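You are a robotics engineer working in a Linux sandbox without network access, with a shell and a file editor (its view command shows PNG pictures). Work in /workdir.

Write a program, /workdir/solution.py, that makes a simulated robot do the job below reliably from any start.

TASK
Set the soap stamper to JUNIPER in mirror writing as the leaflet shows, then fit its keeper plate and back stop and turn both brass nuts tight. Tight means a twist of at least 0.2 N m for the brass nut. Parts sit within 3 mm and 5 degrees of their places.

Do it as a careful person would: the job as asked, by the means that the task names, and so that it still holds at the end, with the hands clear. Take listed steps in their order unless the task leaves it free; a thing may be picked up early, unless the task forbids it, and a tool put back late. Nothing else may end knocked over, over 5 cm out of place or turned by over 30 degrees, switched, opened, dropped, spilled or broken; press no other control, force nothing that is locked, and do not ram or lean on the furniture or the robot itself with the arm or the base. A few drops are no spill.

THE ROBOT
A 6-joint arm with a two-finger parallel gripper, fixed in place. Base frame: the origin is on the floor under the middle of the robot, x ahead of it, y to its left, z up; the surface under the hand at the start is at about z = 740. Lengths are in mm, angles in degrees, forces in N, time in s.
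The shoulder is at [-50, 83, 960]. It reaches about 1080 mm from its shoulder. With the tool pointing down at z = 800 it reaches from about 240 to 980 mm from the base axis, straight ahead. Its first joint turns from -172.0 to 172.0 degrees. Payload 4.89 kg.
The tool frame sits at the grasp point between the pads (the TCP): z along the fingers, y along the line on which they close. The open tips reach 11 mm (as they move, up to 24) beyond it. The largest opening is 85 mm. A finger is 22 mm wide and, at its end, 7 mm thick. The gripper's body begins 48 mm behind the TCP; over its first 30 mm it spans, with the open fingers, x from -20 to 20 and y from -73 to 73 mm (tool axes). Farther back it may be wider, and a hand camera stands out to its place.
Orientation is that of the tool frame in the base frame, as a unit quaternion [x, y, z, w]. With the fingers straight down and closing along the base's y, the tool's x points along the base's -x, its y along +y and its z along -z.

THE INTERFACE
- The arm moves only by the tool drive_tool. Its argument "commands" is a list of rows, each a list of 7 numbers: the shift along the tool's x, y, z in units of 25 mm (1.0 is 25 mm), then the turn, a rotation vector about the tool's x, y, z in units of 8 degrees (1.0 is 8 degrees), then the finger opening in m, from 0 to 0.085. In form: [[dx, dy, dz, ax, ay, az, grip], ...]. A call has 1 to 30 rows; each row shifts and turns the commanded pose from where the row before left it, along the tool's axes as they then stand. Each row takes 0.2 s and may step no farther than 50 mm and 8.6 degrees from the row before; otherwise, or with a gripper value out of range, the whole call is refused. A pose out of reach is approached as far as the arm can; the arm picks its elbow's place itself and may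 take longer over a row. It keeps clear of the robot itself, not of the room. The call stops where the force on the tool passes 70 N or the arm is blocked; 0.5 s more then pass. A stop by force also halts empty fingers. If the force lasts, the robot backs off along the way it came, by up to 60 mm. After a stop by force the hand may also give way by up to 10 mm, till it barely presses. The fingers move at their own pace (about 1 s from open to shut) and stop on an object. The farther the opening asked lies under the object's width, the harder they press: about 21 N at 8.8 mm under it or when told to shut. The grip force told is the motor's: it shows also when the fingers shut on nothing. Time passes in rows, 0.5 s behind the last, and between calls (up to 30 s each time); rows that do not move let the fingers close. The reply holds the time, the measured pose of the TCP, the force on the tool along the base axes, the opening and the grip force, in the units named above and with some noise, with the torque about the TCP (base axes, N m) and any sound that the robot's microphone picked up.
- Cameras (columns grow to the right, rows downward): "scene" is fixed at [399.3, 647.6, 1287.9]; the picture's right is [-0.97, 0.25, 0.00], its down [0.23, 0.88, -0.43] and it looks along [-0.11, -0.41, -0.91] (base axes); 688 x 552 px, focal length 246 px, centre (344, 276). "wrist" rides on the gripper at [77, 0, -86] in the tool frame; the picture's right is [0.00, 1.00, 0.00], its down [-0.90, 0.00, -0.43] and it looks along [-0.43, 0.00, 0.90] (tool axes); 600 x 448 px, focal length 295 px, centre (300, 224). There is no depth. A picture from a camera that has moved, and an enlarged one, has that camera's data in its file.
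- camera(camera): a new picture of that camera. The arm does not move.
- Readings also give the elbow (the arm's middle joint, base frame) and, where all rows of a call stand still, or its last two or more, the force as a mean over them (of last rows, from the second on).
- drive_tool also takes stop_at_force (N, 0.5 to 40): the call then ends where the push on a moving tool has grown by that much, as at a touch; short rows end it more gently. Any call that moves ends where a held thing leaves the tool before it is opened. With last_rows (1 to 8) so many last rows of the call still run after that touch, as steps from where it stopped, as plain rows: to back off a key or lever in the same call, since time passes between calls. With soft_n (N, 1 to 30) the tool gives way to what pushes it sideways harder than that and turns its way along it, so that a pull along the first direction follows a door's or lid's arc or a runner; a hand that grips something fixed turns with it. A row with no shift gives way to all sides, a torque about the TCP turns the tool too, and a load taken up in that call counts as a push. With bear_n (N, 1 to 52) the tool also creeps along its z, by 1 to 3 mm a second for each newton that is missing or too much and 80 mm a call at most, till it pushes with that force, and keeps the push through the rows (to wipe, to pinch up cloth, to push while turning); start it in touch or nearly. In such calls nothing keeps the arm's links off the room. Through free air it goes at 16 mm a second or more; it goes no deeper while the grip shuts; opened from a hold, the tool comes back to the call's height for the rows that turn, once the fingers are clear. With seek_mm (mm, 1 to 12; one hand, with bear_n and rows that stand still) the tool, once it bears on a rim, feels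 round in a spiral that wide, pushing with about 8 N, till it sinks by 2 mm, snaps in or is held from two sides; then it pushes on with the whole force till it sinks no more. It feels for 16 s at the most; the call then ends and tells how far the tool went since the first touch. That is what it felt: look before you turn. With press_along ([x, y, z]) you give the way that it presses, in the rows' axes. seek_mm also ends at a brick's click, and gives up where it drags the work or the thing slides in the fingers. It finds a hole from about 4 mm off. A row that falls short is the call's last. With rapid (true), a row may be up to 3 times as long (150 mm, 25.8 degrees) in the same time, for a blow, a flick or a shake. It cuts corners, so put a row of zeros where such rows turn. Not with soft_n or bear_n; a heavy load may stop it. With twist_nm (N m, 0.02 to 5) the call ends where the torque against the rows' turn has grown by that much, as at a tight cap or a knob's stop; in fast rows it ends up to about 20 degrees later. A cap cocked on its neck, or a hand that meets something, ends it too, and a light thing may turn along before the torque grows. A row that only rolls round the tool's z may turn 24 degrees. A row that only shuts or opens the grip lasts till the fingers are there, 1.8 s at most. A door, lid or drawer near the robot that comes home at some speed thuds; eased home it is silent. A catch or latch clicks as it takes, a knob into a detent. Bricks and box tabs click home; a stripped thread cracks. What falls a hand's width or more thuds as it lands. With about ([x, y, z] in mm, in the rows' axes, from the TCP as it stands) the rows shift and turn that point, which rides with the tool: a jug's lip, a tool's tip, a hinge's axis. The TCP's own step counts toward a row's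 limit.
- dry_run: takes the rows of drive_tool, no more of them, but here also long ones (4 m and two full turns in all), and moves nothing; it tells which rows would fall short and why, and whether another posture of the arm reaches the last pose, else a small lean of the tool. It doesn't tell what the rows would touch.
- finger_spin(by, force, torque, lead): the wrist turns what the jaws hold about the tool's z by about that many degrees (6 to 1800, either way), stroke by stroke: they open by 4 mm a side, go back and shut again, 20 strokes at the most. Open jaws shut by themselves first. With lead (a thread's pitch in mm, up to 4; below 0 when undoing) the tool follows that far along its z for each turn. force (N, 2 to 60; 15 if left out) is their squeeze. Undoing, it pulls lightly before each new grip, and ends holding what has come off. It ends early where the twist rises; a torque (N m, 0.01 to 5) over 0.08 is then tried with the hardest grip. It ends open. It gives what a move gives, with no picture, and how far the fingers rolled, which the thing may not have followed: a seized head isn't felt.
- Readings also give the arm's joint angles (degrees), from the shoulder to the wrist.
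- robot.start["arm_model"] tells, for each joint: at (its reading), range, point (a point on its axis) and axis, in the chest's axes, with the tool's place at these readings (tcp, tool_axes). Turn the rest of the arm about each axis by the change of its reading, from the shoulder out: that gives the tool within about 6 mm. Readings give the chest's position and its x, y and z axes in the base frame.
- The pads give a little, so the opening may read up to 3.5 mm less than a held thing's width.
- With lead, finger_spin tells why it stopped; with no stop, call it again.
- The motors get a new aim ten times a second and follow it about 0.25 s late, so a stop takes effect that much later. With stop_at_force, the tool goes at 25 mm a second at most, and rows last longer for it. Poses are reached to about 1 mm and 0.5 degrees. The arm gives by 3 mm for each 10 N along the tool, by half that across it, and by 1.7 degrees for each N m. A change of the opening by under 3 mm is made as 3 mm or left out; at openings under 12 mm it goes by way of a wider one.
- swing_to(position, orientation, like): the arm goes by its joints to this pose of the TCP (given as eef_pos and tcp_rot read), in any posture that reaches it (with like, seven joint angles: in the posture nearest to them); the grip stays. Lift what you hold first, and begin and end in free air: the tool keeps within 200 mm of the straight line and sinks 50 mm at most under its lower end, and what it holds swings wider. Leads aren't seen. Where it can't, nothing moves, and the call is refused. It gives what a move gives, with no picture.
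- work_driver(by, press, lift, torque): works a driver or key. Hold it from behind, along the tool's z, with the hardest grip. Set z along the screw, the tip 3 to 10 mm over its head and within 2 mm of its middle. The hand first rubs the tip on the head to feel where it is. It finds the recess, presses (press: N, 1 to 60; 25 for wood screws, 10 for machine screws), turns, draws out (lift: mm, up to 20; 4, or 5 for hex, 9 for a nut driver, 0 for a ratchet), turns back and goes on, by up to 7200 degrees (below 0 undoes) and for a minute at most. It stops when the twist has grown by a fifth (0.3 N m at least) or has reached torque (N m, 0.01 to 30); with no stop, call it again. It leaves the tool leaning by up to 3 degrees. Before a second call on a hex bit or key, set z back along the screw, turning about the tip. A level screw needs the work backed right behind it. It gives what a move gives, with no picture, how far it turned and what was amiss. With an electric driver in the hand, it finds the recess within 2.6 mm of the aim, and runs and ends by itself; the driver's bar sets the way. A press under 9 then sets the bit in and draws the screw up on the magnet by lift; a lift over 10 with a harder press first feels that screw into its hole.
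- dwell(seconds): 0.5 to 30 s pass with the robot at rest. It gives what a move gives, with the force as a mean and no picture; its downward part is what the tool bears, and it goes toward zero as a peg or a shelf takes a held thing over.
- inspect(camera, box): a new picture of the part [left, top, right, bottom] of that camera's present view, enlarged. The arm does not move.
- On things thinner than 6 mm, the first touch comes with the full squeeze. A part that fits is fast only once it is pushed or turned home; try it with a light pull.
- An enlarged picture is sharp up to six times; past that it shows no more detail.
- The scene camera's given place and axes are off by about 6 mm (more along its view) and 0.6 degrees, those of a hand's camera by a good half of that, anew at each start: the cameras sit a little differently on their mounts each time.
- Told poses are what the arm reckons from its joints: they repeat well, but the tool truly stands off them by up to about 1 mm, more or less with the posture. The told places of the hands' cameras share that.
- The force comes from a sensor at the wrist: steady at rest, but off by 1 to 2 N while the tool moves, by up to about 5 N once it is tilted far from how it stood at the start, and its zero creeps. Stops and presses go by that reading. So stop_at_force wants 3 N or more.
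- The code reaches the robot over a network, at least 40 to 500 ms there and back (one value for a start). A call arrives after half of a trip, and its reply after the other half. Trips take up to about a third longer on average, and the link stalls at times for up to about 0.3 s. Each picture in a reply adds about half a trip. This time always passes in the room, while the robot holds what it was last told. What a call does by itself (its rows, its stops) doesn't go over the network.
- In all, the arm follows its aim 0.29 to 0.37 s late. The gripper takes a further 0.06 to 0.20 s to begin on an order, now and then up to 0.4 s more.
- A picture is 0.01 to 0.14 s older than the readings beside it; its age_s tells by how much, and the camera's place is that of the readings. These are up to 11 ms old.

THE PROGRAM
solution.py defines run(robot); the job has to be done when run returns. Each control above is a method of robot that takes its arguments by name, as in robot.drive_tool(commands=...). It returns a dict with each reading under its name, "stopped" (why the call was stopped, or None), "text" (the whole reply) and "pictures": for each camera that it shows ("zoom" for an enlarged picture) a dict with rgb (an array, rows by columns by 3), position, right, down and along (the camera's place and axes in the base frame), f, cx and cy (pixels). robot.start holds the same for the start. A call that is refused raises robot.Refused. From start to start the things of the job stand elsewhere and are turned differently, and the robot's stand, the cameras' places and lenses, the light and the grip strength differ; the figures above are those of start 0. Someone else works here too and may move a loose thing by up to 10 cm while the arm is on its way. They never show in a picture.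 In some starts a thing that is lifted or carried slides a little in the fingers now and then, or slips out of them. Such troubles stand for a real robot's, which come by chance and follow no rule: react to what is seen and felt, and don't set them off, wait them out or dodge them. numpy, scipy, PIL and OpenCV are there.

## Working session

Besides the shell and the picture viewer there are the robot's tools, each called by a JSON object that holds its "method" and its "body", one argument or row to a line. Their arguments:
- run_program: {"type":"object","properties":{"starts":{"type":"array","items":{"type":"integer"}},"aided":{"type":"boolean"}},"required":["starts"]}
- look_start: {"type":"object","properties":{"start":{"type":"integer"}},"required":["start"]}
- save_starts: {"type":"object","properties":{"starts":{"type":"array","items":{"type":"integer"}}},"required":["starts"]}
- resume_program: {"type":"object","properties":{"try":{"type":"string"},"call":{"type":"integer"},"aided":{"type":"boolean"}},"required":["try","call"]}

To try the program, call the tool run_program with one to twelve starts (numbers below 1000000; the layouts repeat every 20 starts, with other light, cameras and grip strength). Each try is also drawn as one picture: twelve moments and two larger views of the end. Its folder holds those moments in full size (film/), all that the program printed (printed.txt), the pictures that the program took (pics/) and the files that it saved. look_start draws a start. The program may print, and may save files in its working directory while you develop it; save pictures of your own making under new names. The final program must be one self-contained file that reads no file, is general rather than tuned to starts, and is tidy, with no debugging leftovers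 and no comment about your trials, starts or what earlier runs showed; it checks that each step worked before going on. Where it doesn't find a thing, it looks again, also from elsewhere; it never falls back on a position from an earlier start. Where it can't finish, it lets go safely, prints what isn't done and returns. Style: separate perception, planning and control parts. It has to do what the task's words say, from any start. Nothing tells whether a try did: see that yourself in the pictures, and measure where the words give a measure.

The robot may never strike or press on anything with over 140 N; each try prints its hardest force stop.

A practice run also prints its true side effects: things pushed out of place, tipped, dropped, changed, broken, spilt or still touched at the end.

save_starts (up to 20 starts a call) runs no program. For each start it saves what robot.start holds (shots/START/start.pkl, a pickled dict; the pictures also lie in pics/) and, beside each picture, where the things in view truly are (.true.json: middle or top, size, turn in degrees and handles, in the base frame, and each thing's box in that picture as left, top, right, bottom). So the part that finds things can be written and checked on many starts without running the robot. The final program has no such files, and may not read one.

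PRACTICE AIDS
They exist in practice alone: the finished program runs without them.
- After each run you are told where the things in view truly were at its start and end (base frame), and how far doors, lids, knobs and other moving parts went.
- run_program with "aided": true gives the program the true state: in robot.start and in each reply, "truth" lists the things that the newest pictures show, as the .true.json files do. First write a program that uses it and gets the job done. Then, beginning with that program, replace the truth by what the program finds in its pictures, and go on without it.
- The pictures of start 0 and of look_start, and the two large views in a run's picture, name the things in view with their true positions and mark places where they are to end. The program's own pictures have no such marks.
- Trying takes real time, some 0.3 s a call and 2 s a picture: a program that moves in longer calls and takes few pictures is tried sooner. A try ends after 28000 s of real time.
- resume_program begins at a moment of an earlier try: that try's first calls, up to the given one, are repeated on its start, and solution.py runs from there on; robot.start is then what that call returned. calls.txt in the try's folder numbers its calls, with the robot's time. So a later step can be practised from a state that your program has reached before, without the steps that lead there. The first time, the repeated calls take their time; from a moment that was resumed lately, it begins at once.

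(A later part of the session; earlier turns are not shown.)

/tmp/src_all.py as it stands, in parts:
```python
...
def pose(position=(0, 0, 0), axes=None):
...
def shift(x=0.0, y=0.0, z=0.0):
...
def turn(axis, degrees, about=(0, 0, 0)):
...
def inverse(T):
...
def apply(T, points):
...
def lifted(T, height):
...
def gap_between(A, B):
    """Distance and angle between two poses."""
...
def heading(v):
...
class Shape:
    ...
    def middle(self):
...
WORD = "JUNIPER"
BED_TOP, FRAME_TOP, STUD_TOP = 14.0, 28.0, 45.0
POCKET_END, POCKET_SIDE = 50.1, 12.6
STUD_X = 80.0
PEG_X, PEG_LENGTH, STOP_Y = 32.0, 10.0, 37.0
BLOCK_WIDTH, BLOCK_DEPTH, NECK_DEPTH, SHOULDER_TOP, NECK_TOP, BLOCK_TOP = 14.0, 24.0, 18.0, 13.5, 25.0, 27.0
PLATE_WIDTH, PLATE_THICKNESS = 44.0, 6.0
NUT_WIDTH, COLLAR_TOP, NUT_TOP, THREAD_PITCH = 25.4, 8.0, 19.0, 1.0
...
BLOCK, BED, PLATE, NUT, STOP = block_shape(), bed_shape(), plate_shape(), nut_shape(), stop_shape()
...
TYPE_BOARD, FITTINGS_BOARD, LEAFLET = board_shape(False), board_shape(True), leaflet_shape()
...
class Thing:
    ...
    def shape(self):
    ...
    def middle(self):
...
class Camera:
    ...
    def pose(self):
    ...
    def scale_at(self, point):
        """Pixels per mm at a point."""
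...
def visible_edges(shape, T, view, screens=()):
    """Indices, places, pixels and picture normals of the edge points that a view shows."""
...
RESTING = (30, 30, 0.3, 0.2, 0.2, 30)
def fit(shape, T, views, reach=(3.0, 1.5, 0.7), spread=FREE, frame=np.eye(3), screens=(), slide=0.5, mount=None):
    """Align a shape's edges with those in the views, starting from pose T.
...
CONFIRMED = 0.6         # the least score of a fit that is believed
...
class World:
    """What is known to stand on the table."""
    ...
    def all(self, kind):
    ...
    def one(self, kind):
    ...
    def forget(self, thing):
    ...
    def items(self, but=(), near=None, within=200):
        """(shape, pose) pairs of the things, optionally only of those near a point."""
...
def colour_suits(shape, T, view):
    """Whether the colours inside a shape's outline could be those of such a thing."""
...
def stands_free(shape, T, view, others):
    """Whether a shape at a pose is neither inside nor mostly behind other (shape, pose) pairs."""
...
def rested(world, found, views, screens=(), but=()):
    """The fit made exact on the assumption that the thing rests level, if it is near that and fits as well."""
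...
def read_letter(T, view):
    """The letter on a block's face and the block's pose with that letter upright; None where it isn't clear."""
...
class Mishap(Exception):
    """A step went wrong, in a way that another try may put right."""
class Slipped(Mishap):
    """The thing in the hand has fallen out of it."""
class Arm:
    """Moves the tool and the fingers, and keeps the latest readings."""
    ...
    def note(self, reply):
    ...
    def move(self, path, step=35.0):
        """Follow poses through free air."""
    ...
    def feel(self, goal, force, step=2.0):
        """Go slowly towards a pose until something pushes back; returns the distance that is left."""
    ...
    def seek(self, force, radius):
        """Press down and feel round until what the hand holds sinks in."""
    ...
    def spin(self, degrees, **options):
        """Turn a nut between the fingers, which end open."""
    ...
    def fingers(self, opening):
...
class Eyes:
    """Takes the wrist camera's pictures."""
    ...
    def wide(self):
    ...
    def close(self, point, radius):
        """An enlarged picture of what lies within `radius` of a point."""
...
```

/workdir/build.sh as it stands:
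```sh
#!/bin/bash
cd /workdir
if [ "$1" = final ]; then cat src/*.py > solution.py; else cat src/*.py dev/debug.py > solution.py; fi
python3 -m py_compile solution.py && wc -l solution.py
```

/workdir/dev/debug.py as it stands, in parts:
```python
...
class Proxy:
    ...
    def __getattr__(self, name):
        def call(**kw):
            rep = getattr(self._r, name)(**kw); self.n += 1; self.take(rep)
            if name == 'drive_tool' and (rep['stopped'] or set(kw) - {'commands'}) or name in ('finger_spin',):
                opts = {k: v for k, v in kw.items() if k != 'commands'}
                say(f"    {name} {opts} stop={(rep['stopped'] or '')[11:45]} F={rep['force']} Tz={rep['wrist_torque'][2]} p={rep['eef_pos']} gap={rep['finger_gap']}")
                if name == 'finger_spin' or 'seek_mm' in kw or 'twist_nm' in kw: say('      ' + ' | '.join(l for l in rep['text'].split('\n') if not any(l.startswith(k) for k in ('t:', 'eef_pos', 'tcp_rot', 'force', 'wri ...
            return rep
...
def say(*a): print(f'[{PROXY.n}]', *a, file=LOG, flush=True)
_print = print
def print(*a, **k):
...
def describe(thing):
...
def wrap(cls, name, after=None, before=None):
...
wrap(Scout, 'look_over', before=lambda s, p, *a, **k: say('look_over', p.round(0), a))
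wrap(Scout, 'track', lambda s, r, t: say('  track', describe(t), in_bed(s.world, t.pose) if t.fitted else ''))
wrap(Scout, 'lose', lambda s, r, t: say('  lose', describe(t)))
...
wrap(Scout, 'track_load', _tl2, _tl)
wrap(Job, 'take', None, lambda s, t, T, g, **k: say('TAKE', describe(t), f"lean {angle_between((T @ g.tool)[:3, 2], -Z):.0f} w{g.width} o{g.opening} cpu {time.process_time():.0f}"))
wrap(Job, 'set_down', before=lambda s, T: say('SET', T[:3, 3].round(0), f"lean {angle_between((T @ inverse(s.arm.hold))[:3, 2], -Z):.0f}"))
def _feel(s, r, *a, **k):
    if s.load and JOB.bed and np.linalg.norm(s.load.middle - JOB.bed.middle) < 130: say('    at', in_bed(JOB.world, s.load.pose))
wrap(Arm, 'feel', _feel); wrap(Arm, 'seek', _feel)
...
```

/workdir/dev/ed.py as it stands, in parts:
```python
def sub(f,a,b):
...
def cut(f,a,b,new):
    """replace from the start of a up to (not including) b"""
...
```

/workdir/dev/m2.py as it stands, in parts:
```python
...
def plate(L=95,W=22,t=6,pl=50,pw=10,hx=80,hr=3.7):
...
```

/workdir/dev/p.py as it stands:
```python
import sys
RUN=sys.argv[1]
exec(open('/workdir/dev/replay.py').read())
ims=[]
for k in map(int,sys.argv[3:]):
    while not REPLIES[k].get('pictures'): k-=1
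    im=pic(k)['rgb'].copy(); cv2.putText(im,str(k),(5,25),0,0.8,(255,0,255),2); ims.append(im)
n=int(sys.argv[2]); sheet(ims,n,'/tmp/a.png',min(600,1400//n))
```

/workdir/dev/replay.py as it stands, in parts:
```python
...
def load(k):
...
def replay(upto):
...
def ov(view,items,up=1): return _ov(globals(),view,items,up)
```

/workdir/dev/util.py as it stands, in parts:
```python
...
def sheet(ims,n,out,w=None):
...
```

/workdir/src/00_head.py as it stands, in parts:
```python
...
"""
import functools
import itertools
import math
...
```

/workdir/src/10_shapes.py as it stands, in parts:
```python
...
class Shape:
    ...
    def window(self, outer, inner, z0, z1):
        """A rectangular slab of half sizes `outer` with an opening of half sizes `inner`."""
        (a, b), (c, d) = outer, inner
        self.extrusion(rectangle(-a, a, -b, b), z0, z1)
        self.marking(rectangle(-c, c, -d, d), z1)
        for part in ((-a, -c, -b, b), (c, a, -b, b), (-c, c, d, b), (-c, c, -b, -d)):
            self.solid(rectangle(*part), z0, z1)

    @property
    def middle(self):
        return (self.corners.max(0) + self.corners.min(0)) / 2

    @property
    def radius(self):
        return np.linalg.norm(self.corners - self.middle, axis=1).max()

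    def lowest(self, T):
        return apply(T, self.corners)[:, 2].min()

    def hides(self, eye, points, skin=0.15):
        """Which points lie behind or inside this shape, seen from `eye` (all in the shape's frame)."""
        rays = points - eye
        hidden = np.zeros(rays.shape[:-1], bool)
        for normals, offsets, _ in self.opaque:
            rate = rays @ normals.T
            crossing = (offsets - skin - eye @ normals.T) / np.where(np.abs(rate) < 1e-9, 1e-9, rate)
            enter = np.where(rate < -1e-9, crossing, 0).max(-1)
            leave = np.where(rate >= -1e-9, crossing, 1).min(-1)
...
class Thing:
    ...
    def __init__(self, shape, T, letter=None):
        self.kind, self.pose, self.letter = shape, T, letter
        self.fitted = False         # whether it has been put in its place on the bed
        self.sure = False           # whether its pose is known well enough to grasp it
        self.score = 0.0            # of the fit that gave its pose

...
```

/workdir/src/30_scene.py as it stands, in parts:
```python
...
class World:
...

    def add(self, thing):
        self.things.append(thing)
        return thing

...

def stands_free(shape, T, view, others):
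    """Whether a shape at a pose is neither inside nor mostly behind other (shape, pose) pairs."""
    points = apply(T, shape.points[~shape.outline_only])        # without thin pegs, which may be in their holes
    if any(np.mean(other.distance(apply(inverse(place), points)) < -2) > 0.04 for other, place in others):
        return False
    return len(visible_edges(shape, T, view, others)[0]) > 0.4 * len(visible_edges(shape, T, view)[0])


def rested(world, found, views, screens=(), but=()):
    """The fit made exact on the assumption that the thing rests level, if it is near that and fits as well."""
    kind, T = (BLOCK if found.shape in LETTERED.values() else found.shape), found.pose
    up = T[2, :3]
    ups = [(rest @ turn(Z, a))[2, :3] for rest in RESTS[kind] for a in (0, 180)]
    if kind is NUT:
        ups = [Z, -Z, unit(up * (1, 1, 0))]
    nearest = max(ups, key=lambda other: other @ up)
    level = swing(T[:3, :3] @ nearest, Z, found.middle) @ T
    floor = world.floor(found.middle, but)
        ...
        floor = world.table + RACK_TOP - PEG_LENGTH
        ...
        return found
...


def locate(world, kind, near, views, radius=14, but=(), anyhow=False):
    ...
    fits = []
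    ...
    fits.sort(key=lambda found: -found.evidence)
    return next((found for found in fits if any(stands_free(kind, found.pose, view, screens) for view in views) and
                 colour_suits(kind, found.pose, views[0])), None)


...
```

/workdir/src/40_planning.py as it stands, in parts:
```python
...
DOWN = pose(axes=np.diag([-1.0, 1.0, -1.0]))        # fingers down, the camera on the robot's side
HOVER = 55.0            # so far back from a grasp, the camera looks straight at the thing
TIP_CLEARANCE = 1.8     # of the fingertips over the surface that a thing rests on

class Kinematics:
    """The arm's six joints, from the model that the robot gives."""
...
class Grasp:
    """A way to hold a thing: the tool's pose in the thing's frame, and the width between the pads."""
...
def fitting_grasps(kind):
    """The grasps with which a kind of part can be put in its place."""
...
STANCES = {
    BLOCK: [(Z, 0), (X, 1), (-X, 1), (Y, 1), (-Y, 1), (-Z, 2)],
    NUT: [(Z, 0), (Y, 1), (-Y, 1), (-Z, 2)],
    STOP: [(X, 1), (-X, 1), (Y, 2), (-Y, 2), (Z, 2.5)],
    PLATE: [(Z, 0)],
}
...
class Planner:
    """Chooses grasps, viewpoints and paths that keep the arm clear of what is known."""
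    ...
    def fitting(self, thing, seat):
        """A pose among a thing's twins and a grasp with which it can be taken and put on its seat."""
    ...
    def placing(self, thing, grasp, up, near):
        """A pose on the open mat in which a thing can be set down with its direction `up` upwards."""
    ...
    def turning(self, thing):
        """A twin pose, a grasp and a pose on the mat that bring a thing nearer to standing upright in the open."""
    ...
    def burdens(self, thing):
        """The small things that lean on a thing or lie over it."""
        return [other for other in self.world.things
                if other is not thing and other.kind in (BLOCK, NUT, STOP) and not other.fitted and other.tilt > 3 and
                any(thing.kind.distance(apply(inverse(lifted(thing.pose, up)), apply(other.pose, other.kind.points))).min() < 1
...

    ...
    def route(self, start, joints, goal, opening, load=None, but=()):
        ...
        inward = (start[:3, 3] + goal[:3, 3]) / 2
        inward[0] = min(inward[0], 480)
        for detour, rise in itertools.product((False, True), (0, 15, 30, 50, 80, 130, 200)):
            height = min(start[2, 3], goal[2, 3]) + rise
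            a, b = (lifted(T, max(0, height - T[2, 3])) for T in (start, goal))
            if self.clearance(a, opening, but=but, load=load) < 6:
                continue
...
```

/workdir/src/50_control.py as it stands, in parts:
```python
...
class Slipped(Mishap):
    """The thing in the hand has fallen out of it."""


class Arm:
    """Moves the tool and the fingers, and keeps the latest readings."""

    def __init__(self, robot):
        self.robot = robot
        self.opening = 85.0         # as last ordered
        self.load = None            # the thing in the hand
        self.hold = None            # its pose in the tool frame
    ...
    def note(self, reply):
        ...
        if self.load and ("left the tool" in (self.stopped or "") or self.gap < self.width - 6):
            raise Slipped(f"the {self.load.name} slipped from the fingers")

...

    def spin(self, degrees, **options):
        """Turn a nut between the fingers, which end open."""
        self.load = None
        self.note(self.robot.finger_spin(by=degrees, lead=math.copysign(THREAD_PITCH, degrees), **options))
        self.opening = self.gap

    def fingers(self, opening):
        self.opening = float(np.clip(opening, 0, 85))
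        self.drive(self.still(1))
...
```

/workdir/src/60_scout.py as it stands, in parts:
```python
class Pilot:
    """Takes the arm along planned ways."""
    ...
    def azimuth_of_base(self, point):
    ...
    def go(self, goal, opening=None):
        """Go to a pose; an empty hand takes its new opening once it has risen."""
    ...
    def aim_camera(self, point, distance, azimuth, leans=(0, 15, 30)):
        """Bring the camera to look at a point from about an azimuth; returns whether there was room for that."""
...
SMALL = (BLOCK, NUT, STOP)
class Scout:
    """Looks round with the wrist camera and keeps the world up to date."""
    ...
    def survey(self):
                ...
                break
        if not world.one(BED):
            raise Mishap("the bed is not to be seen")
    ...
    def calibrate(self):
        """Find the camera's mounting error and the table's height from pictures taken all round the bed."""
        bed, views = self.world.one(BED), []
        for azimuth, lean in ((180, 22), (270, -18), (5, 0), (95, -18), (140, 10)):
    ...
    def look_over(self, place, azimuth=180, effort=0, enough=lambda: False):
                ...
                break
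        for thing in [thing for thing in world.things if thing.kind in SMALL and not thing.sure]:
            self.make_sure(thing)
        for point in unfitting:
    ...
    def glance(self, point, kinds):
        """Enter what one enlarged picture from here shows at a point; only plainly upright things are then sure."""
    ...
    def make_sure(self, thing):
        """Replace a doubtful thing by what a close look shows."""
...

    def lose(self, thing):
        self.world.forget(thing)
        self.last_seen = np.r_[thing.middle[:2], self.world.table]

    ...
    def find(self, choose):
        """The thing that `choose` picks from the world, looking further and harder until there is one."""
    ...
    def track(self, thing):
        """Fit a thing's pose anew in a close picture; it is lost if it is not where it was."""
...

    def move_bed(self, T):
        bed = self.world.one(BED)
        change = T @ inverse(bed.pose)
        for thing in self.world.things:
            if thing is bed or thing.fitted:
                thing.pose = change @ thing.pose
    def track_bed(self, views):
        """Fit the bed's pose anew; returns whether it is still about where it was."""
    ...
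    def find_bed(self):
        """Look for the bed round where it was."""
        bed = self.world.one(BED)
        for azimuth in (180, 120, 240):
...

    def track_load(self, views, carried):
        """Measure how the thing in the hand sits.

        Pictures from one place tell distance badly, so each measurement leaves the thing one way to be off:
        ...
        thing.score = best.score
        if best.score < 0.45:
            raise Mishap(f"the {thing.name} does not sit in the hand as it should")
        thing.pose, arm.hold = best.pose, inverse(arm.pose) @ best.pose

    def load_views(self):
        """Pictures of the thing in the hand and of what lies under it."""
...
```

```bash
cd /workdir
cat > dev/t1.py <<'EOF'
RUN='014_start3'
exec(open('/workdir/dev/replay.py').read())
seen=[]
_r=recognise
def recognise(world,near,views,kinds,anyhow=False):
    t=_r(world,near,views,kinds,anyhow)
    if t and t.kind is STOP and t.tilt>10: seen.extend(ov(v,[(t.kind,t.pose)]) for v in views); _print([(x.name,x.middle.round(1)) for x in world.things if x.kind in (PLATE,FITTINGS_BOARD)])
    return t
job=replay(40)
sheet(seen,3,'/tmp/a.png',460)
EOF
python3 dev/t1.py
```

```text
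[('keeper plate', array([ 589.4, -132.3,  763.8])), ('fittings board', array([ 629. , -135.8,  750.3]))]
[('keeper plate', array([ 589.4, -132.3,  763.8])), ('fittings board', array([ 629. , -135.8,  750.3]))]
```

View /tmp/a.png

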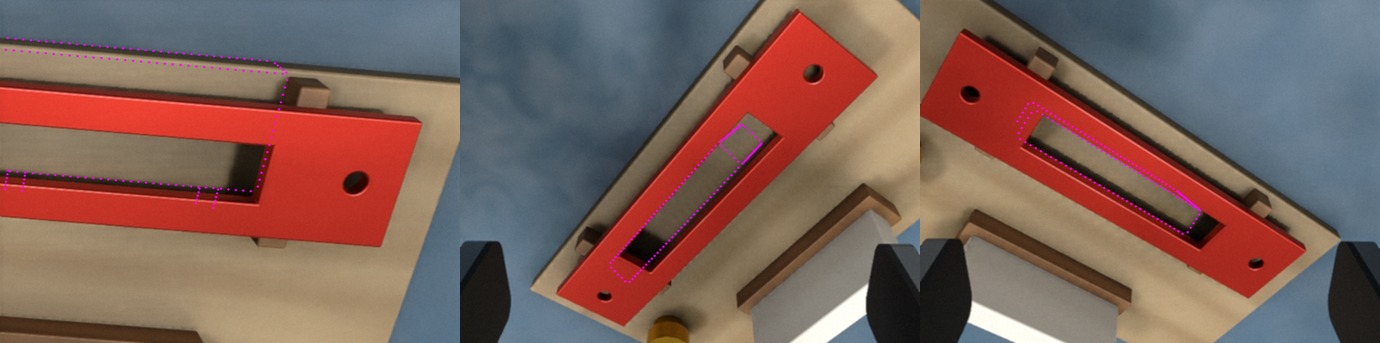

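```bash
cd /workdir && cat > src/70_job.py <<'EOF'
# =============================================================================
# The job: doing
# =============================================================================

class Seat:
    """A part's place: its pose in the bed's frame."""

    def __init__(self, name, kind, T, letter=None):
        self.name, self.kind, self.pose, self.letter = name, kind, T, letter


# Seen from the front of the bed, the word runs from the right.
BLOCK_SEATS = [Seat(f"block {letter}", BLOCK, shift(POCKET_END - (slot + 0.5) * BLOCK_WIDTH, 0, BED_TOP), letter)
               for slot, letter in enumerate(WORD)]
PLATE_SEAT = Seat("keeper plate", PLATE, shift(z=FRAME_TOP))
NUT_SEATS = [Seat(f"{name} nut", NUT, shift(side * STUD_X, 0, FRAME_TOP + PLATE_THICKNESS))
             for name, side in (("right", 1), ("left", -1))]
STOP_SEAT = Seat("back stop", STOP, shift(0, STOP_Y, BED_TOP - PEG_LENGTH))

TIGHTENING_TORQUE = 0.32        # N m
RUN_DOWN = 1700                 # so far a nut turns on its stud and is still loose
TRIES = 14                      # for each step


class Hand:
    """Takes things, sets them down and lowers them into seats."""

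    def __init__(self, scout):
        self.scout, self.world, self.pilot = scout, scout.world, scout.pilot
        self.arm, self.planner = self.pilot.arm, self.pilot.planner

    # -- taking and setting down ----------------------------------------------

    def reach_for(self, thing, grasp, track):
        """Bring the open fingers down round a thing, seen anew by `track`; returns where they should then be."""
        arm = self.arm
        for _ in range(3):
            planned = thing.pose @ grasp.tool
            self.pilot.go(planned @ shift(z=-HOVER), grasp.opening)
            track(thing)
            goal = thing.pose @ grasp.tool
            if gap_between(planned, goal)[0] < 4:
                break
        arm.move([goal @ shift(z=-42)])
        if arm.feel(goal @ shift(z=-20), 7, step=5) > 6 or arm.feel(goal, 7, step=4) > 3:
            arm.move([goal @ shift(z=-HOVER)], step=15)
            if not thing.seat:
                self.scout.lose(thing)
            raise Mishap(f"the fingers met something at the {thing.name}")
        return goal

    def take(self, thing, T, grasp, measure=False):
        """Grasp and lift a thing, given the twin pose that the grasp is meant for."""
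        arm = self.arm
        thing.pose = T
        goal = self.reach_for(thing, grasp, self.scout.track)
        arm.fingers(grasp.width - 12)
        missed = (inverse(arm.pose) @ goal)[:3, 3] * (1, 0, 1)
        arm.load, arm.hold, arm.width = thing, shift(*missed) @ inverse(grasp.tool), arm.gap
        if not -4.5 < arm.gap - grasp.width < 2.5 or (measure and not self.scout.track_load(self.scout.load_views(), False)):
            self.let_go(grasp.opening)
            self.scout.lose(thing)
            raise Mishap(f"the fingers missed the {thing.name}")
        arm.move([lifted(arm.pose, 18)], step=6)

    def let_go(self, opening=0.0):
        """Open the fingers and draw them back along their length."""
        arm = self.arm
        arm.load = None
        arm.fingers(max(opening, arm.gap + 12))
        arm.move([arm.pose @ shift(z=-HOVER)], step=15)

    def set_down(self, T):
        """Put what the hand holds on the mat at a pose, and see how it has come to rest."""
        arm, thing = self.arm, self.arm.load
        self.pilot.go(lifted(T, 30) @ inverse(arm.hold))
        arm.move([lifted(T, 14) @ inverse(arm.hold)], step=8)
        arm.feel(lifted(T, -4) @ inverse(arm.hold), 3)
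        self.let_go()
        self.scout.lose(thing)
        self.scout.glance(apply(T, thing.kind.middle), [thing.kind])

    def turn_up(self, thing):
        """Move a thing to the open mat, and on the way turn it as far upright as one grasp can."""
        plan = self.planner.turning(thing)
        if plan is None:
            thing.sure = False
            raise Mishap(f"the {thing.name} cannot be reached")
        T, grasp, goal = plan
        self.take(thing, T, grasp)
        self.set_down(goal)

    def get_clear(self):
        """Rise from wherever a mishap has left the hand, and put what it holds on the mat."""
        arm = self.arm
        if arm.pose[2, 3] < self.world.table + 130:
            arm.move([lifted(arm.pose, 35)], step=8)
        if arm.load:
            grasp, thing = Grasp(inverse(arm.hold), arm.width), arm.load
            ups = sorted((up for up, _ in STANCES[thing.kind]), key=lambda up: -up @ thing.pose[2, :3])
            goal = next(filter(is_pose, (self.planner.placing(thing, grasp, up, thing.middle) for up in ups)), None)
            if goal is None:
                raise Mishap(f"there is no place to put the {thing.name}")
            self.set_down(goal)

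    # -- lowering parts into seats, given as poses in the bed's frame -----------

    def tool_for(self, seat, up=0.0):
        """The tool's pose that brings the thing in the hand to a seat, or so far above it."""
        return lifted(self.world.bed.pose @ seat, up) @ inverse(self.arm.hold)

    def height_over(self, seat):
        return self.arm.load.pose[2, 3] - (self.world.bed.pose @ seat)[2, 3]

    def line_up(self, seat, height):
        """Hold the part over its seat and measure it and the bed from there."""
        arm, scout, thing = self.arm, self.scout, self.arm.load
        for _ in range(4):
            self.pilot.go(self.tool_for(seat, height))
            views = scout.load_views()
            if not scout.track_load(views, True):
                raise Mishap(f"the {thing.name} has shifted in the hand")
            if not scout.track_bed(views if len(views) > 1 else [*views, scout.eyes.wide()]):
                scout.find_bed()
                continue
            distance, angle = gap_between(arm.pose, self.tool_for(seat, height))
            if distance < 5 and angle < 4:
                arm.move([self.tool_for(seat, height - 1)], step=5)
                return
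        raise Mishap(f"the {thing.name} could not be lined up")

    def lower(self, seat, heights, force):
        """Lower the part towards a seat step by step; returns how far above the seat it is then.

        The steps do not turn the tool: the wrist's joints stick, and would jump.
        """
        arm = self.arm
        for height in heights:
            for _ in range(2):
                way = lifted(self.world.bed.pose @ seat, height)[:3, 3] - arm.load.pose[:3, 3]
                if arm.feel(shift(*way) @ arm.pose, force) < 1.5 or self.height_over(seat) < 1:
                    break
            if self.height_over(seat) > max(height, 0) + 2:
                break
        return self.height_over(seat)

    def insert(self, seat, rim, end, force):
        """Lower the part through an opening `rim` above its seat to `end` above it, feeling for the way where it catches."""
        deep_enough = max(0.3 * rim, 0.5 * (rim + end) if end > 2 else 0)
        if self.lower(seat, (rim + 4, rim + 1.5, end), force) > deep_enough:
            self.arm.seek(force + 2, 2.5)
        if self.height_over(seat) > deep_enough:
            raise Jammed(f"the {self.arm.load.name} did not go in")


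class Job:
    """The steps of the task."""

    def __init__(self, robot):
        self.refused = robot.Refused
        self.world = World(table=740.0)
        self.arm = Arm(robot)
        self.eyes = Eyes(robot, self.arm)
        self.planner = Planner(self.world, Kinematics(robot.start), self.eyes.mount)
        self.pilot = Pilot(self.arm, self.planner)
        self.scout = Scout(self.world, self.eyes, self.pilot)
        self.hand = Hand(self.scout)
        self.surveyed = False
        self.row_in_doubt = False
        self.tight = set()          # seats

    # -- choosing a part and putting it in its place ----------------------------

    def candidate(self, seat):
        """The likeliest loose thing for a seat; a lying block with its letter unread may be any."""
        things = [thing for thing in self.world.all(seat.kind) if not thing.seat and
                  (thing.letter == seat.letter or (thing.letter is None and (thing.tilt > 45 or not thing.sure)))]
        return max(things, key=lambda thing: (thing.letter == seat.letter, thing.score), default=None)

    def strays(self):
        """The loose things that lie on the bed, from its left end on."""
        things = [(self.world.on_bed(thing)[:3, 3], thing) for thing in self.world.things if thing.kind in SMALL and not thing.seat]
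        return [thing for (x, y, _), thing in sorted(things, key=lambda item: item[0][0]) if abs(x) < 110 and abs(y) < 50]

    def install(self, seat):
        """Find a seat's part and put it there, or else do one of the things that have to come first."""
        thing = self.scout.find(lambda: self.candidate(seat))
        if thing.letter != seat.letter and self.scout.read(thing):
            return
        in_the_way = self.planner.burdens(thing) or self.strays()
        if in_the_way and in_the_way != [thing]:
            self.hand.turn_up(in_the_way[0])
            return
        plan = self.planner.fitting(thing, self.world.bed.pose @ seat.pose) if thing.letter == seat.letter else None
        if plan is None:
            self.hand.turn_up(thing)
            return
        self.hand.take(thing, *plan, measure=True)
        {BLOCK: self.put_block, PLATE: self.put_plate, NUT: self.put_nut, STOP: self.put_stop}[seat.kind](seat)

    def leave(self, seat):
        """Let go of a part on its seat, draw back and see that it sits there."""
        world, thing = self.world, self.arm.load
        local = world.on_bed(thing)
        self.hand.let_go()
        thing.pose, thing.seat = world.bed.pose @ shift(*local[:2, 3], seat.pose[2, 3]) @ turn(Z, heading(local[:3, 0])), seat
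        self.scout.follow_bed()
        self.scout.track(thing)
        distance, angle = gap_between(world.on_bed(thing), seat.pose)
        if distance > 2.6 or angle > 4:
            thing.seat = None
            raise Jammed(f"the {thing.name} does not sit right")

    def row_end(self):
        """Where along the pocket the blocks that are in it end."""
        row = [self.world.on_bed(block)[0, 3] for block in self.world.all(BLOCK) if block.seat]
        return min(row) - BLOCK_WIDTH / 2 if row else POCKET_END

    def put_block(self, seat):
        """Lower a block a little apart from the one before it, then slide it up to that one."""
        hand, arm, block = self.hand, self.arm, self.arm.load
        end = self.row_end()
        play = end + POCKET_END - BLOCK_WIDTH
        apart, entry = (shift(end - BLOCK_WIDTH / 2 - gap, 0, BED_TOP) for gap in (2.3, min(2.3, play / 2)))
        hand.line_up(apart, BLOCK_TOP + 4)
        hand.lower(apart, [NECK_TOP - 3], 6)
        hand.insert(entry, FRAME_TOP - BED_TOP, 1.0, 7)
        if seat is not BLOCK_SEATS[-1]:
            if hand.height_over(seat.pose) < 0.5 or arm.stopped:
                arm.move([lifted(arm.pose, 1.2)])       # off the pocket's floor, whose friction would feel like the next block
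            short = seat.pose[0, 3] - self.world.on_bed(block)[0, 3]
            arm.feel(shift(*self.world.bed.pose[:3, 0] * (short + 1.2)) @ arm.pose, 5, step=1)
        self.leave(seat)
        self.row_in_doubt = seat is BLOCK_SEATS[-1]
        if seat is BLOCK_SEATS[-2] and self.row_end() + POCKET_END < BLOCK_WIDTH + 0.6:
            block.seat = None
            raise Mishap("the row leaves no room for the last block")

    def check_row(self):
        """Read the row; a block that is not as it should be, and all after it, count as loose again."""
        row = [block for block in map(self.world.seated, BLOCK_SEATS) if block]
        doubtful = self.scout.unconfirmed(row)
        for block in row[min(map(row.index, doubtful), default=len(row)):]:
            block.seat, block.sure = None, block not in doubtful
        self.row_in_doubt = False

    def put_plate(self, seat):
        self.hand.line_up(seat.pose, STUD_TOP - FRAME_TOP + 9)
        self.hand.insert(seat.pose, STUD_TOP - FRAME_TOP, -1.5, 6)
        self.leave(seat)

    def put_stop(self, seat):
        self.hand.line_up(seat.pose, PEG_LENGTH + 14)
        self.hand.insert(seat.pose, PEG_LENGTH, -2.0, 8)
        self.leave(seat)

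    # -- the nuts ---------------------------------------------------------------

    def facing_base(self, T, tool):
        """A nut's pose T turned about its axis so that a tool that holds it has its camera towards the robot."""
        return T @ turn(Z, self.pilot.azimuth_of_base(T[:3, 3]) - heading((T @ tool)[:3, 0]))

    def put_nut(self, seat):
        """Set a nut on its stud and run it most of the way down."""
        hand, arm, nut, bed = self.hand, self.arm, self.arm.load, self.world.bed
        place = inverse(bed.pose) @ self.facing_base(bed.pose @ seat.pose, inverse(arm.hold))
        stud = STUD_TOP - place[2, 3]
        hand.line_up(place, stud + 12)
        hand.insert(place, stud, stud - 6, 4)
        nut.seat, arm.load, rolled = seat, None, 0
        while rolled < RUN_DOWN - 90 and not (rolled and arm.stopped):
            rolled += max(arm.spin(RUN_DOWN - rolled, torque=0.08), 200)
        nut.pose = lifted(nut.pose, -THREAD_PITCH * rolled / 360)
        hand.let_go()
        self.scout.track_nut(nut)

    def tighten(self, seat):
        """Turn a nut until it holds the torque, and see that it is then down on the plate."""
        hand, arm, nut = self.hand, self.arm, self.world.seated(seat)
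        grasp = fitting_grasps(NUT)[0]
        nut.pose = self.facing_base(nut.pose, grasp.tool)
        hand.reach_for(nut, grasp, self.scout.track_nut)
        rolled = arm.spin(1080, torque=TIGHTENING_TORQUE)
        holds = "torque asked" in (arm.stopped or "")
        nut.pose = lifted(nut.pose, -THREAD_PITCH * rolled / 360)
        hand.let_go()
        height = self.scout.track_nut(nut)
        if holds and height < 1.5:
            self.tight.add(seat)
        elif holds:         # it binds on the way: ease it back before the next try
            hand.reach_for(nut, grasp, self.scout.track_nut)
            arm.spin(-360)
            hand.let_go()

    # -- the whole --------------------------------------------------------------

    def survey(self):
        self.scout.survey()
        self.surveyed = True

    def undone(self):
        """What is not done yet, in order, each with the action that takes it further."""
        steps = [] if self.surveyed else [("the parts are not found", self.survey)]
        steps += [("the word is not checked", self.check_row)] * self.row_in_doubt
        steps += [(f"the {seat.name} is not in place", functools.partial(self.install, seat))
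                  for seat in (*BLOCK_SEATS, PLATE_SEAT, *NUT_SEATS, STOP_SEAT) if not self.world.seated(seat)]
        return steps + [(f"the {seat.name} is not tight", functools.partial(self.tighten, seat))
                        for seat in NUT_SEATS if seat not in self.tight]

    def attempt(self, *actions):
        """Run actions until one of them goes wrong; returns whether none did."""
        try:
            for action in actions:
                action()
        except (Mishap, self.refused) as mishap:
            print("Mishap:", mishap)
            if isinstance(mishap, Slipped):
                self.scout.lose(mishap.thing)
            if isinstance(mishap, Jammed) and not self.world.seated(PLATE_SEAT):
                self.row_in_doubt = True
            return False
        return True

    def park(self):
        self.pilot.go(shift(430, self.arm.pose[1, 3], self.world.table + 280) @ DOWN)

    def run(self):
        tries, well = collections.Counter(), True
        while (steps := self.undone()) and tries[steps[0][0]] < TRIES:
            lack, action = steps[0]
            tries[lack] += 1
            well = self.attempt(action) if well else self.attempt(self.hand.get_clear, action)
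        if not well and not self.attempt(self.hand.get_clear) and self.arm.load:
            self.attempt(self.hand.put_down_here)
        self.attempt(self.park)
        print("Not done: " + "; ".join(lack for lack, _ in steps) if steps else "The stamper is set and its nuts are tight.")


def run(robot):
    Job(robot).run()
EOF
python3 - <<'EOF'
exec(open('/workdir/dev/ed.py').read())
sub('70','''    # -- lowering parts into seats, given''','''    def put_down_here(self):
        """Lower what the hand holds until it rests on something, and let go."""
        self.arm.feel(lifted(self.arm.pose, self.world.table - self.arm.pose[2, 3]), 3, step=4)
        self.let_go()

    # -- lowering parts into seats, given''')
sub('70','''            goal = next(filter(is_pose, (self.planner.placing(thing, grasp, up, thing.middle) for up in ups)), None)
            if goal is None:
                raise Mishap(f"there is no place to put the {thing.name}")
            self.set_down(goal)
''','''            for up in ups:
                if (goal := self.planner.placing(thing, grasp, up, thing.middle)) is not None:
                    return self.set_down(goal)
            raise Mishap(f"there is no place to put the {thing.name}")
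''')
sub('00','import functools\n','import collections\nimport functools\n')
sub('10','self.fitted = False         # whether it has been put in its place on the bed','self.seat = None            # its place on the bed, once it is there')
sub('30','''    def add(self, thing):''','''    @property
    def bed(self):
        return self.one(BED)

    def on_bed(self, thing):
        """A thing's pose in the bed's frame."""
        return inverse(self.bed.pose) @ thing.pose

    def seated(self, seat):
        return next((thing for thing in self.things if thing.seat is seat), None)

    def add(self, thing):''')
cut('30','def stands_free(','def rested(','''def stands_free(shape, T, view, others):
    """Whether a shape at a pose is neither inside nor mostly behind other (shape, pose) pairs, nor made of their edges."""
    points = apply(T, shape.points[~shape.outline_only])        # without thin pegs, which may be in their holes
    if any(np.mean(other.distance(apply(inverse(place), points)) < -2) > 0.04 for other, place in others):
        return False
    _, _, pixels, normals = visible_edges(shape, T, view, others)
    scale, own = view.scale_at(T[:3, 3]), np.ones(len(pixels), bool)
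    for other, place in others:
        _, _, known, across = visible_edges(other, place, view, [(shape, T)])
        apart = pixels[:, None] - known
        own &= ~((np.linalg.norm(apart, axis=2) < other.spacing * scale) & (np.abs((apart * across).sum(2)) < 0.8 * scale) &
                 (np.abs(normals @ across.T) > 0.97)).any(1)
    return own.sum() > 0.4 * len(visible_edges(shape, T, view)[0])


''')
sub('30','''    return next((found for found in fits if any(stands_free(kind, found.pose, view, screens) for view in views) and
                 colour_suits(kind, found.pose, views[0])), None)''','''    return next((found for found in fits if kind.lowest(found.pose) > world.table - 4 and colour_suits(kind, found.pose, views[0])
                 and any(stands_free(kind, found.pose, view, screens) for view in views)), None)''')
sub('40','and not other.fitted and','and not other.seat and')
sub('40','''            height = min(start[2, 3], goal[2, 3]) + rise
            a, b = (lifted(T, max(0, height - T[2, 3])) for T in (start, goal))
''','''            height = max(min(start[2, 3], goal[2, 3]), lowest) + rise
            a, b = (lifted(T, max(0, height - T[2, 3])) for T in (start, goal))
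''')
sub('40','''        inward[0] = min(inward[0], 480)
''','''        inward[0] = min(inward[0], 480)
        lowest = 0.0
        if load and gap_between(start, goal)[0] > 30:       # carry it over any block that may have been missed
            lowest = max(T[2, 3] + self.world.table + CARRYING_HEIGHT - load[0].lowest(T @ load[1]) for T in (start, goal))
''')
sub('40','''TIP_CLEARANCE = 1.8 ''','''CARRYING_HEIGHT = 43.0  # of a thing's underside over the table
TIP_CLEARANCE = 1.8 ''')
sub('50','''    """The thing in the hand has fallen out of it."""
''','''    """The thing in the hand has fallen out of it."""

    def __init__(self, thing):
        super().__init__(f"the {thing.name} slipped from the fingers")
        self.thing = thing


class Jammed(Mishap):
    """A part does not go into its seat."""
''')
sub('50','''            raise Slipped(f"the {self.load.name} slipped from the fingers")''','''            thing, self.load = self.load, None
            raise Slipped(thing)''')
cut('50','    def spin(self','    def fingers(','''    def spin(self, degrees, **options):
        """Turn a nut between the fingers, which end open; returns how far they rolled."""
        reply = self.robot.finger_spin(by=degrees, lead=math.copysign(THREAD_PITCH, degrees), **options)
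        self.note(reply)
        self.opening = self.gap
        return reply["fingers rolled"]

''')
sub('60','''        if not world.one(BED):''','''        if not world.bed:''')
sub('60','bed, views = self.world.one(BED), []','bed, views = self.world.bed, []')
sub('60','''        for thing in [thing for thing in world.things if thing.kind in SMALL and not thing.sure]:
            self.make_sure(thing)''','''        for thing in sorted(world.things, key=lambda thing: -thing.score):
            if thing.kind in SMALL and not thing.sure:
                self.make_sure(thing)''')
sub('60','''    def lose(self, thing):
        self.world.forget(thing)
''','''    def read(self, block):
        """Look at the face of a lying block from its side; returns whether its letter could be read."""
        face = apply(block.pose, (0, 0, BLOCK_TOP))
        if abs(block.pose[2, 2]) < 0.6 and self.pilot.aim_camera(face, 220, heading(block.pose[:3, 2]), (25, 12, 0)):
            view = self.eyes.close(block.middle, 40)
            found = fit(BLOCK, block.pose, [view], (2, 1, 0.7), RESTING, screens=self.world.items([block], face, 60))
            reading = read_letter(found.pose, view)
            if reading and all(other.letter != reading[0] for other in self.world.things):
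                block.letter, block.pose = reading
        return block.letter is not None

    def lose(self, thing):
        self.world.forget(thing)
''')
sub('60','''    def move_bed(self, T):
        bed = self.world.one(BED)''','''    def track_nut(self, nut):
        """Measure how far a nut on its stud is above its seat; it is lost if it is not on the stud."""
        self.follow_bed()
        seat, view = self.world.bed.pose @ nut.seat.pose, self.eyes.close(nut.middle, NUT.radius + 14)
        screens = self.world.items([nut], nut.middle, 60)
        fits = [fit(NUT, lifted(seat, up), [view], (2, 1, 0.7), (0.25, 0.25, 10, 0.2, 0.2, 1), screens=screens) for up in range(0, 13, 3)]
        found = max(fits, key=lambda found: found.evidence)
        nut.score = found.score
        if found.score < CONFIRMED:
            self.lose(nut)
            raise Mishap("the nut is not on its stud")
        nut.pose = pose(found.pose[:3, 3], nut.pose[:3, :3])
        return found.pose[2, 3] - seat[2, 3]

    def unconfirmed(self, row):
        """Those blocks of the row that no view shows on their seats with their letters the right way up."""
        world, doubtful = self.world, list(row)
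        for aside in (0, 70, -70):
            middle = apply(world.bed.pose, (0, 0, BED_TOP + BLOCK_TOP))
            if doubtful and self.pilot.aim_camera(middle, 210, self.pilot.azimuth_of_base(middle) + aside, (-10, 0, 15)):
                self.follow_bed()
                view = self.eyes.close(apply(world.bed.pose, (0, 0, BED_TOP + BLOCK_TOP)), 60)
                for block in list(doubtful):
                    found = fit(block.shape, block.pose, [view], (2, 1, 0.7), RESTING, screens=world.items([block], block.middle, 60))
                    letter, upright = read_letter(found.pose, view) or (None, found.pose)
                    distance, angle = gap_between(upright, world.bed.pose @ block.seat.pose)
                    if letter == block.letter and distance < 2.8 and angle < 4.5:
                        block.pose = found.pose
                        doubtful.remove(block)
        return doubtful

    def move_bed(self, T):
        bed = self.world.bed''')
sub('60','if thing is bed or thing.fitted:','if thing is bed or thing.seat:')
sub('60','''        bed = self.world.one(BED)
        level =''','''        bed = self.world.bed
        level =''')
sub('60','''        """Look for the bed round where it was."""
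        bed = self.world.one(BED)''','''        """Look for the bed round where it was."""
        bed = self.world.bed''')
sub('60','''    def track_load(self, views, carried):
        """Measure how the thing in the hand sits.
''','''    def follow_bed(self):
        """Fit the bed's pose anew from where the hand is, to which it returns if it has to look from elsewhere."""
        if not self.track_bed([self.eyes.wide()]):
            before, here = self.world.bed.pose, self.arm.pose
            self.find_bed()
            self.pilot.go(self.world.bed.pose @ inverse(before) @ here)

    def track_load(self, views, carried):
        """Measure how the thing in the hand sits; returns whether it could be made out.
''')
sub('60','''        if best.score < 0.45:
            raise Mishap(f"the {thing.name} does not sit in the hand as it should")
        thing.pose, arm.hold = best.pose, inverse(arm.pose) @ best.pose
''','''        if best.score > 0.45:
            thing.pose, arm.hold = best.pose, inverse(arm.pose) @ best.pose
        return best.score > 0.45
''')
sub('debug',"if t.fitted else ''))","if t.seat else ''))\nwrap(Scout, 'track_nut', lambda s, r, t: say(f'  nut height {r:.1f}', describe(t)))\nwrap(Scout, 'unconfirmed', lambda s, r, row: say('  row doubtful', [b.letter for b in r], np.array([s.world.on_bed(b)[0, 3] for b in row])))\nwrap(Scout, 'read', lambda s, r, t: say('  read', describe(t)))")
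sub('debug',"wrap(Job, 'take'","wrap(Hand, 'take'")
sub('debug',"wrap(Job, 'set_down'","wrap(Hand, 'set_down'")
sub('debug',"if s.load and JOB.bed and np.linalg.norm(s.load.middle - JOB.bed.middle) < 130","if s.load and JOB.world.bed and np.linalg.norm(s.load.middle - JOB.world.bed.middle) < 130")
sub('debug',"opts = {k: v for k, v in kw.items() if k != 'commands'}","opts = {k: v for k, v in kw.items() if k not in ('commands', 'press_along')}")
sub('debug',"('t:', 'eef_pos',","('t:', 'mean force', 'eef_pos',")
EOF
./build.sh
```

```text
2225 solution.py
```

{"method": "run_program", "body": {
  "starts": [3,7,1,5],
  "aided": true
}}

```text
start 3: the program ran to its end; ended at 935 s after 360 calls; force stops 0; side effects: none; picture: runs/015_start3/film.png
truly, at the start (base frame, mm): stamp bed middle [614.0, 139.0, 762.0], turned 18.0 degrees; letter j block middle [632.0, 529.0, 754.0], turned 104.0 degrees; letter u block middle [589.0, 475.0, 763.0], turned -162.0 degrees; letter n block middle [664.0, 347.0, 763.0], turned 26.0 degrees; letter i block middle [671.0, 423.0, 763.0], turned 161.0 degrees; letter p block middle [585.0, 388.0, 763.0], turned -82.0 degrees; letter e block middle [676.0, 472.0, 763.0], turned 153.0 degrees; letter r block middle [566.0, 332.0, 754.0], turned -76.0 degrees; keeper plate middle [590.0, -131.0, 764.0], turned -95.0 degrees; back stop middle [670.0, -138.0, 776.0], turned -95.0 degrees; brass nut middle [635.0, -231.0, 758.0], turned -85.0 degrees; brass nut middle [650.0, -292.0, 749.0], turned -18.0 degrees; fittings board middle [630.0, -134.0, 750.0], turned -95.0 degrees; face cloth middle [611.0, -457.0, 760.0], its own corners [[631.0, -383.0, 745.0], [555.0, -446.0, 743.0], [589.0, -600.0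, 743.0], [708.0, -396.0, 745.0]], 35% lying open
truly, at the end (base frame, mm): stamp bed middle [614.0, 139.0, 762.0], turned 18.0 degrees; letter j block middle [654.0, 152.0, 768.0], turned 18.0 degrees; letter u block middle [641.0, 148.0, 768.0], turned 18.0 degrees; letter n block middle [628.0, 144.0, 768.0], turned -162.0 degrees; letter i block middle [614.0, 140.0, 768.0], turned 18.0 degrees; letter p block middle [601.0, 135.0, 768.0], turned 18.0 degrees; letter e block middle [588.0, 131.0, 768.0], turned 18.0 degrees; letter r block middle [573.0, 126.0, 768.0], turned 18.0 degrees; keeper plate middle [614.0, 140.0, 771.0], turned -162.0 degrees; back stop middle [602.0, 174.0, 769.0], turned -162.0 degrees; brass nut middle [690.0, 164.0, 783.0], turned -90.0 degrees; brass nut middle [538.0, 114.0, 783.0], turned -10.0 degrees; letter a block middle [615.0, 298.0, 763.0], turned -90.0 degrees; fittings board middle [630.0, -134.0, 750.0], turned -95.0 degrees; type board middle [650.0, 390.0, 744.0], turned -90.0 degrees
The stamper is set and its nuts are tight.

start 7: the program ran to its end; ended at 611 s after 323 calls; force stops 0; side effects: none; picture: runs/015_start7/film.png
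truly, at the start (base frame, mm): stamp bed middle [703.0, 213.0, 762.0], turned 108.0 degrees; letter j block middle [705.0, 525.0, 763.0], turned -117.0 degrees; letter u block middle [614.0, 520.0, 754.0], turned -69.0 degrees; letter i block middle [716.0, 415.0, 763.0], turned 34.0 degrees; letter p block middle [682.0, 431.0, 763.0], turned -5.0 degrees; letter e block middle [637.0, 454.0, 763.0], turned -53.0 degrees; letter r block middle [686.0, 633.0, 754.0], turned -160.0 degrees; keeper plate middle [660.0, -50.0, 764.0], turned -90.0 degrees; back stop middle [709.0, -42.0, 774.0], turned -90.0 degrees; brass nut middle [740.0, 47.0, 758.0], turned 90.0 degrees; brass nut middle [641.0, -189.0, 749.0], turned -94.0 degrees; letter a block middle [665.0, 398.0, 763.0], turned -90.0 degrees; letter l block middle [665.0, 536.0, 763.0], turned -90.0 degrees; type board middle [700.0, 490.0, 744.0], turned -90.0 degrees; letter t block middle [735.0, 490.0, 763.0], turned -90.0 degrees
truly, at the end (base frame, mm): stamp bed middle [703.0, 213.0, 762.0], turned 108.0 degrees; letter j block middle [690.0, 253.0, 768.0], turned 108.0 degrees; letter u block middle [694.0, 240.0, 768.0], turned 108.0 degrees; letter n block middle [699.0, 227.0, 768.0], turned -72.0 degrees; letter i block middle [703.0, 213.0, 768.0], turned -72.0 degrees; letter p block middle [707.0, 200.0, 768.0], turned 108.0 degrees; letter e block middle [711.0, 186.0, 768.0], turned 108.0 degrees; letter r block middle [716.0, 172.0, 768.0], turned 108.0 degrees; keeper plate middle [660.0, -50.0, 764.0], turned -90.0 degrees; back stop middle [709.0, -42.0, 774.0], turned -90.0 degrees; brass nut middle [740.0, 47.0, 758.0], turned 90.0 degrees; brass nut middle [641.0, -189.0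, 749.0], turned -94.0 degrees; fittings board middle [700.0, -50.0, 750.0], turned -90.0 degrees; face cloth middle [661.0, -357.0, 760.0], its own corners [[681.0, -283.0, 745.0], [605.0, -346.0, 743.0], [639.0, -500.0, 743.0], [757.0, -296.0, 745.0]], 35% lying open
Mishap: the keeper plate cannot be reached
Mishap: the keeper plate cannot be reached
Mishap: the keeper plate cannot be reached
Mishap: the keeper plate cannot be reached
Mishap: the keeper plate cannot be reached
Mishap: the keeper plate cannot be reached
Mishap: the keeper plate cannot be reached
Mishap: the keeper plate cannot be reached
Mishap: the keeper plate cannot be reached
Mishap: the keeper plate cannot be reached
Mishap: the keeper plate cannot be reached
Mishap: the keeper plate cannot be reached
Mishap: the keeper plate cannot be reached
Mishap: the keeper plate cannot be reached
Not done: the keeper plate is not in place; the right nut is not in place; the left nut is not in place; the back stop is not in place; the right nut is not tight; the left nut is not tight

start 1: the program ran to its end; ended at 497 s after 268 calls; force stops 0; side effects: none; picture: runs/015_start1/film.png
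truly, at the start (base frame, mm): stamp bed middle [554.0, 161.0, 762.0], turned -122.0 degrees; letter j block middle [539.0, 385.0, 763.0], turned 152.0 degrees; letter u block middle [562.0, 555.0, 763.0], turned 98.0 degrees; letter n block middle [635.0, 348.0, 763.0], turned -90.0 degrees; letter i block middle [592.0, 422.0, 763.0], turned 131.0 degrees; letter p block middle [511.0, 546.0, 754.0], turned -129.0 degrees; letter e block middle [619.0, 494.0, 763.0], turned -24.0 degrees; letter r block middle [508.0, 326.0, 747.0], turned -70.0 degrees; keeper plate middle [560.0, -100.0, 764.0], turned -90.0 degrees; back stop middle [640.0, -100.0, 776.0], turned -90.0 degrees; brass nut middle [618.0, -175.0, 758.0], turned -146.0 degrees; brass nut middle [595.0, -233.0, 749.0], turned -73.0 degrees; fittings board middle [600.0, -100.0, 750.0], turned -90.0 degrees; soap stamper leaflet middle [828.0, 172.0, 873.0], turned -96.0 degrees; letter a block middle [565.0, 348.0, 763.0], turned -90.0 degrees
truly, at the end (base frame, mm): stamp bed middle [554.0, 161.0, 762.0], turned -122.0 degrees; letter j block middle [531.0, 125.0, 768.0], turned -122.0 degrees; letter u block middle [539.0, 137.0, 768.0], turned -122.0 degrees; letter n block middle [546.0, 149.0, 768.0], turned 58.0 degrees; letter i block middle [553.0, 161.0, 768.0], turned -122.0 degrees; letter p block middle [560.0, 173.0, 768.0], turned -122.0 degrees; letter e block middle [568.0, 185.0, 768.0], turned -122.0 degrees; letter r block middle [576.0, 198.0, 768.0], turned -122.0 degrees; keeper plate middle [560.0, -100.0, 764.0], turned -90.0 degrees; back stop middle [640.0, -100.0, 776.0], turned -90.0 degrees; brass nut middle [618.0, -175.0, 758.0], turned -146.0 degrees; brass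 nut middle [595.0, -233.0, 749.0], turned -73.0 degrees; letter a block middle [565.0, 348.0, 763.0], turned -90.0 degrees; fittings board middle [600.0, -100.0, 750.0], turned -90.0 degrees; type board middle [600.0, 440.0, 744.0], turned -90.0 degrees; letter t block middle [635.0, 440.0, 763.0], turned -90.0 degrees
Mishap: the block cannot be reached
Mishap: the block cannot be reached
Mishap: the block cannot be reached
Mishap: the block cannot be reached
Mishap: the block cannot be reached
Mishap: the block cannot be reached
Mishap: the block cannot be reached
Mishap: the block cannot be reached
Mishap: the block cannot be reached
Mishap: the block cannot be reached
Mishap: the block cannot be reached
Mishap: the block cannot be reached
Mishap: the block cannot be reached
Mishap: the block cannot be reached
Not done: the keeper plate is not in place; the right nut is not in place; the left nut is not in place; the back stop is not in place; the right nut is not tight; the left nut is not tight

start 5: the program ran to its end; ended at 1189 s after 416 calls; force stops 0; side effects: none; picture: runs/015_start5/film.png
truly, at the start (base frame, mm): stamp bed middle [573.0, 153.0, 762.0], turned -143.0 degrees; letter j block middle [659.0, 373.0, 763.0], turned -99.0 degrees; letter u block middle [660.0, 546.0, 763.0], turned -59.0 degrees; letter n block middle [671.0, 339.0, 763.0], turned -88.0 degrees; letter i block middle [646.0, 429.0, 763.0], turned 21.0 degrees; letter p block middle [564.0, 491.0, 747.0], turned 172.0 degrees; letter e block middle [768.0, 513.0, 754.0], turned 76.0 degrees; letter r block middle [560.0, 366.0, 747.0], turned 153.0 degrees; keeper plate middle [600.0, -105.0, 764.0], turned -101.0 degrees; back stop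 middle [679.0, -121.0, 776.0], turned -101.0 degrees; brass nut middle [697.0, -25.0, 758.0], turned 79.0 degrees; brass nut middle [637.0, -209.0, 758.0], turned -155.0 degrees; letter a block middle [615.0, 348.0, 763.0], turned -90.0 degrees; letter l block middle [615.0, 486.0, 763.0], turned -90.0 degrees; type board middle [650.0, 440.0, 744.0], turned -90.0 degrees; letter t block middle [685.0, 440.0, 763.0], turned -90.0 degrees
truly, at the end (base frame, mm): stamp bed middle [573.0, 153.0, 762.0], turned -143.0 degrees; letter j block middle [539.0, 126.0, 768.0], turned -143.0 degrees; letter u block middle [550.0, 135.0, 768.0], turned -143.0 degrees; letter n block middle [561.0, 144.0, 768.0], turned 37.0 degrees; letter i block middle [572.0, 152.0, 768.0], turned 37.0 degrees; letter p block middle [583.0, 161.0, 768.0], turned -143.0 degrees; letter e block middle [595.0, 169.0, 768.0], turned -143.0 degrees; letter r block middle [606.0, 178.0, 768.0], turned -143.0 degrees; keeper plate middle [573.0, 152.0, 771.0], turned -143.0 degrees; back stop middle [596.0, 123.0, 769.0], turned -143.0 degrees; brass nut middle [509.0, 104.0, 783.0], turned 32.0 degrees; brass nut middle [636.0, 201.0, 783.0], turned -128.0 degrees; letter a block middle [615.0, 348.0, 763.0], turned -90.0 degrees; type board middle [650.0, 440.0, 744.0], turned -90.0 degrees; letter l block middle [615.0, 486.0, 763.0], turned -90.0 degrees; letter t block middle [685.0, 440.0, 763.0], turned -90.0 degrees
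The stamper is set and its nuts are tight.
```

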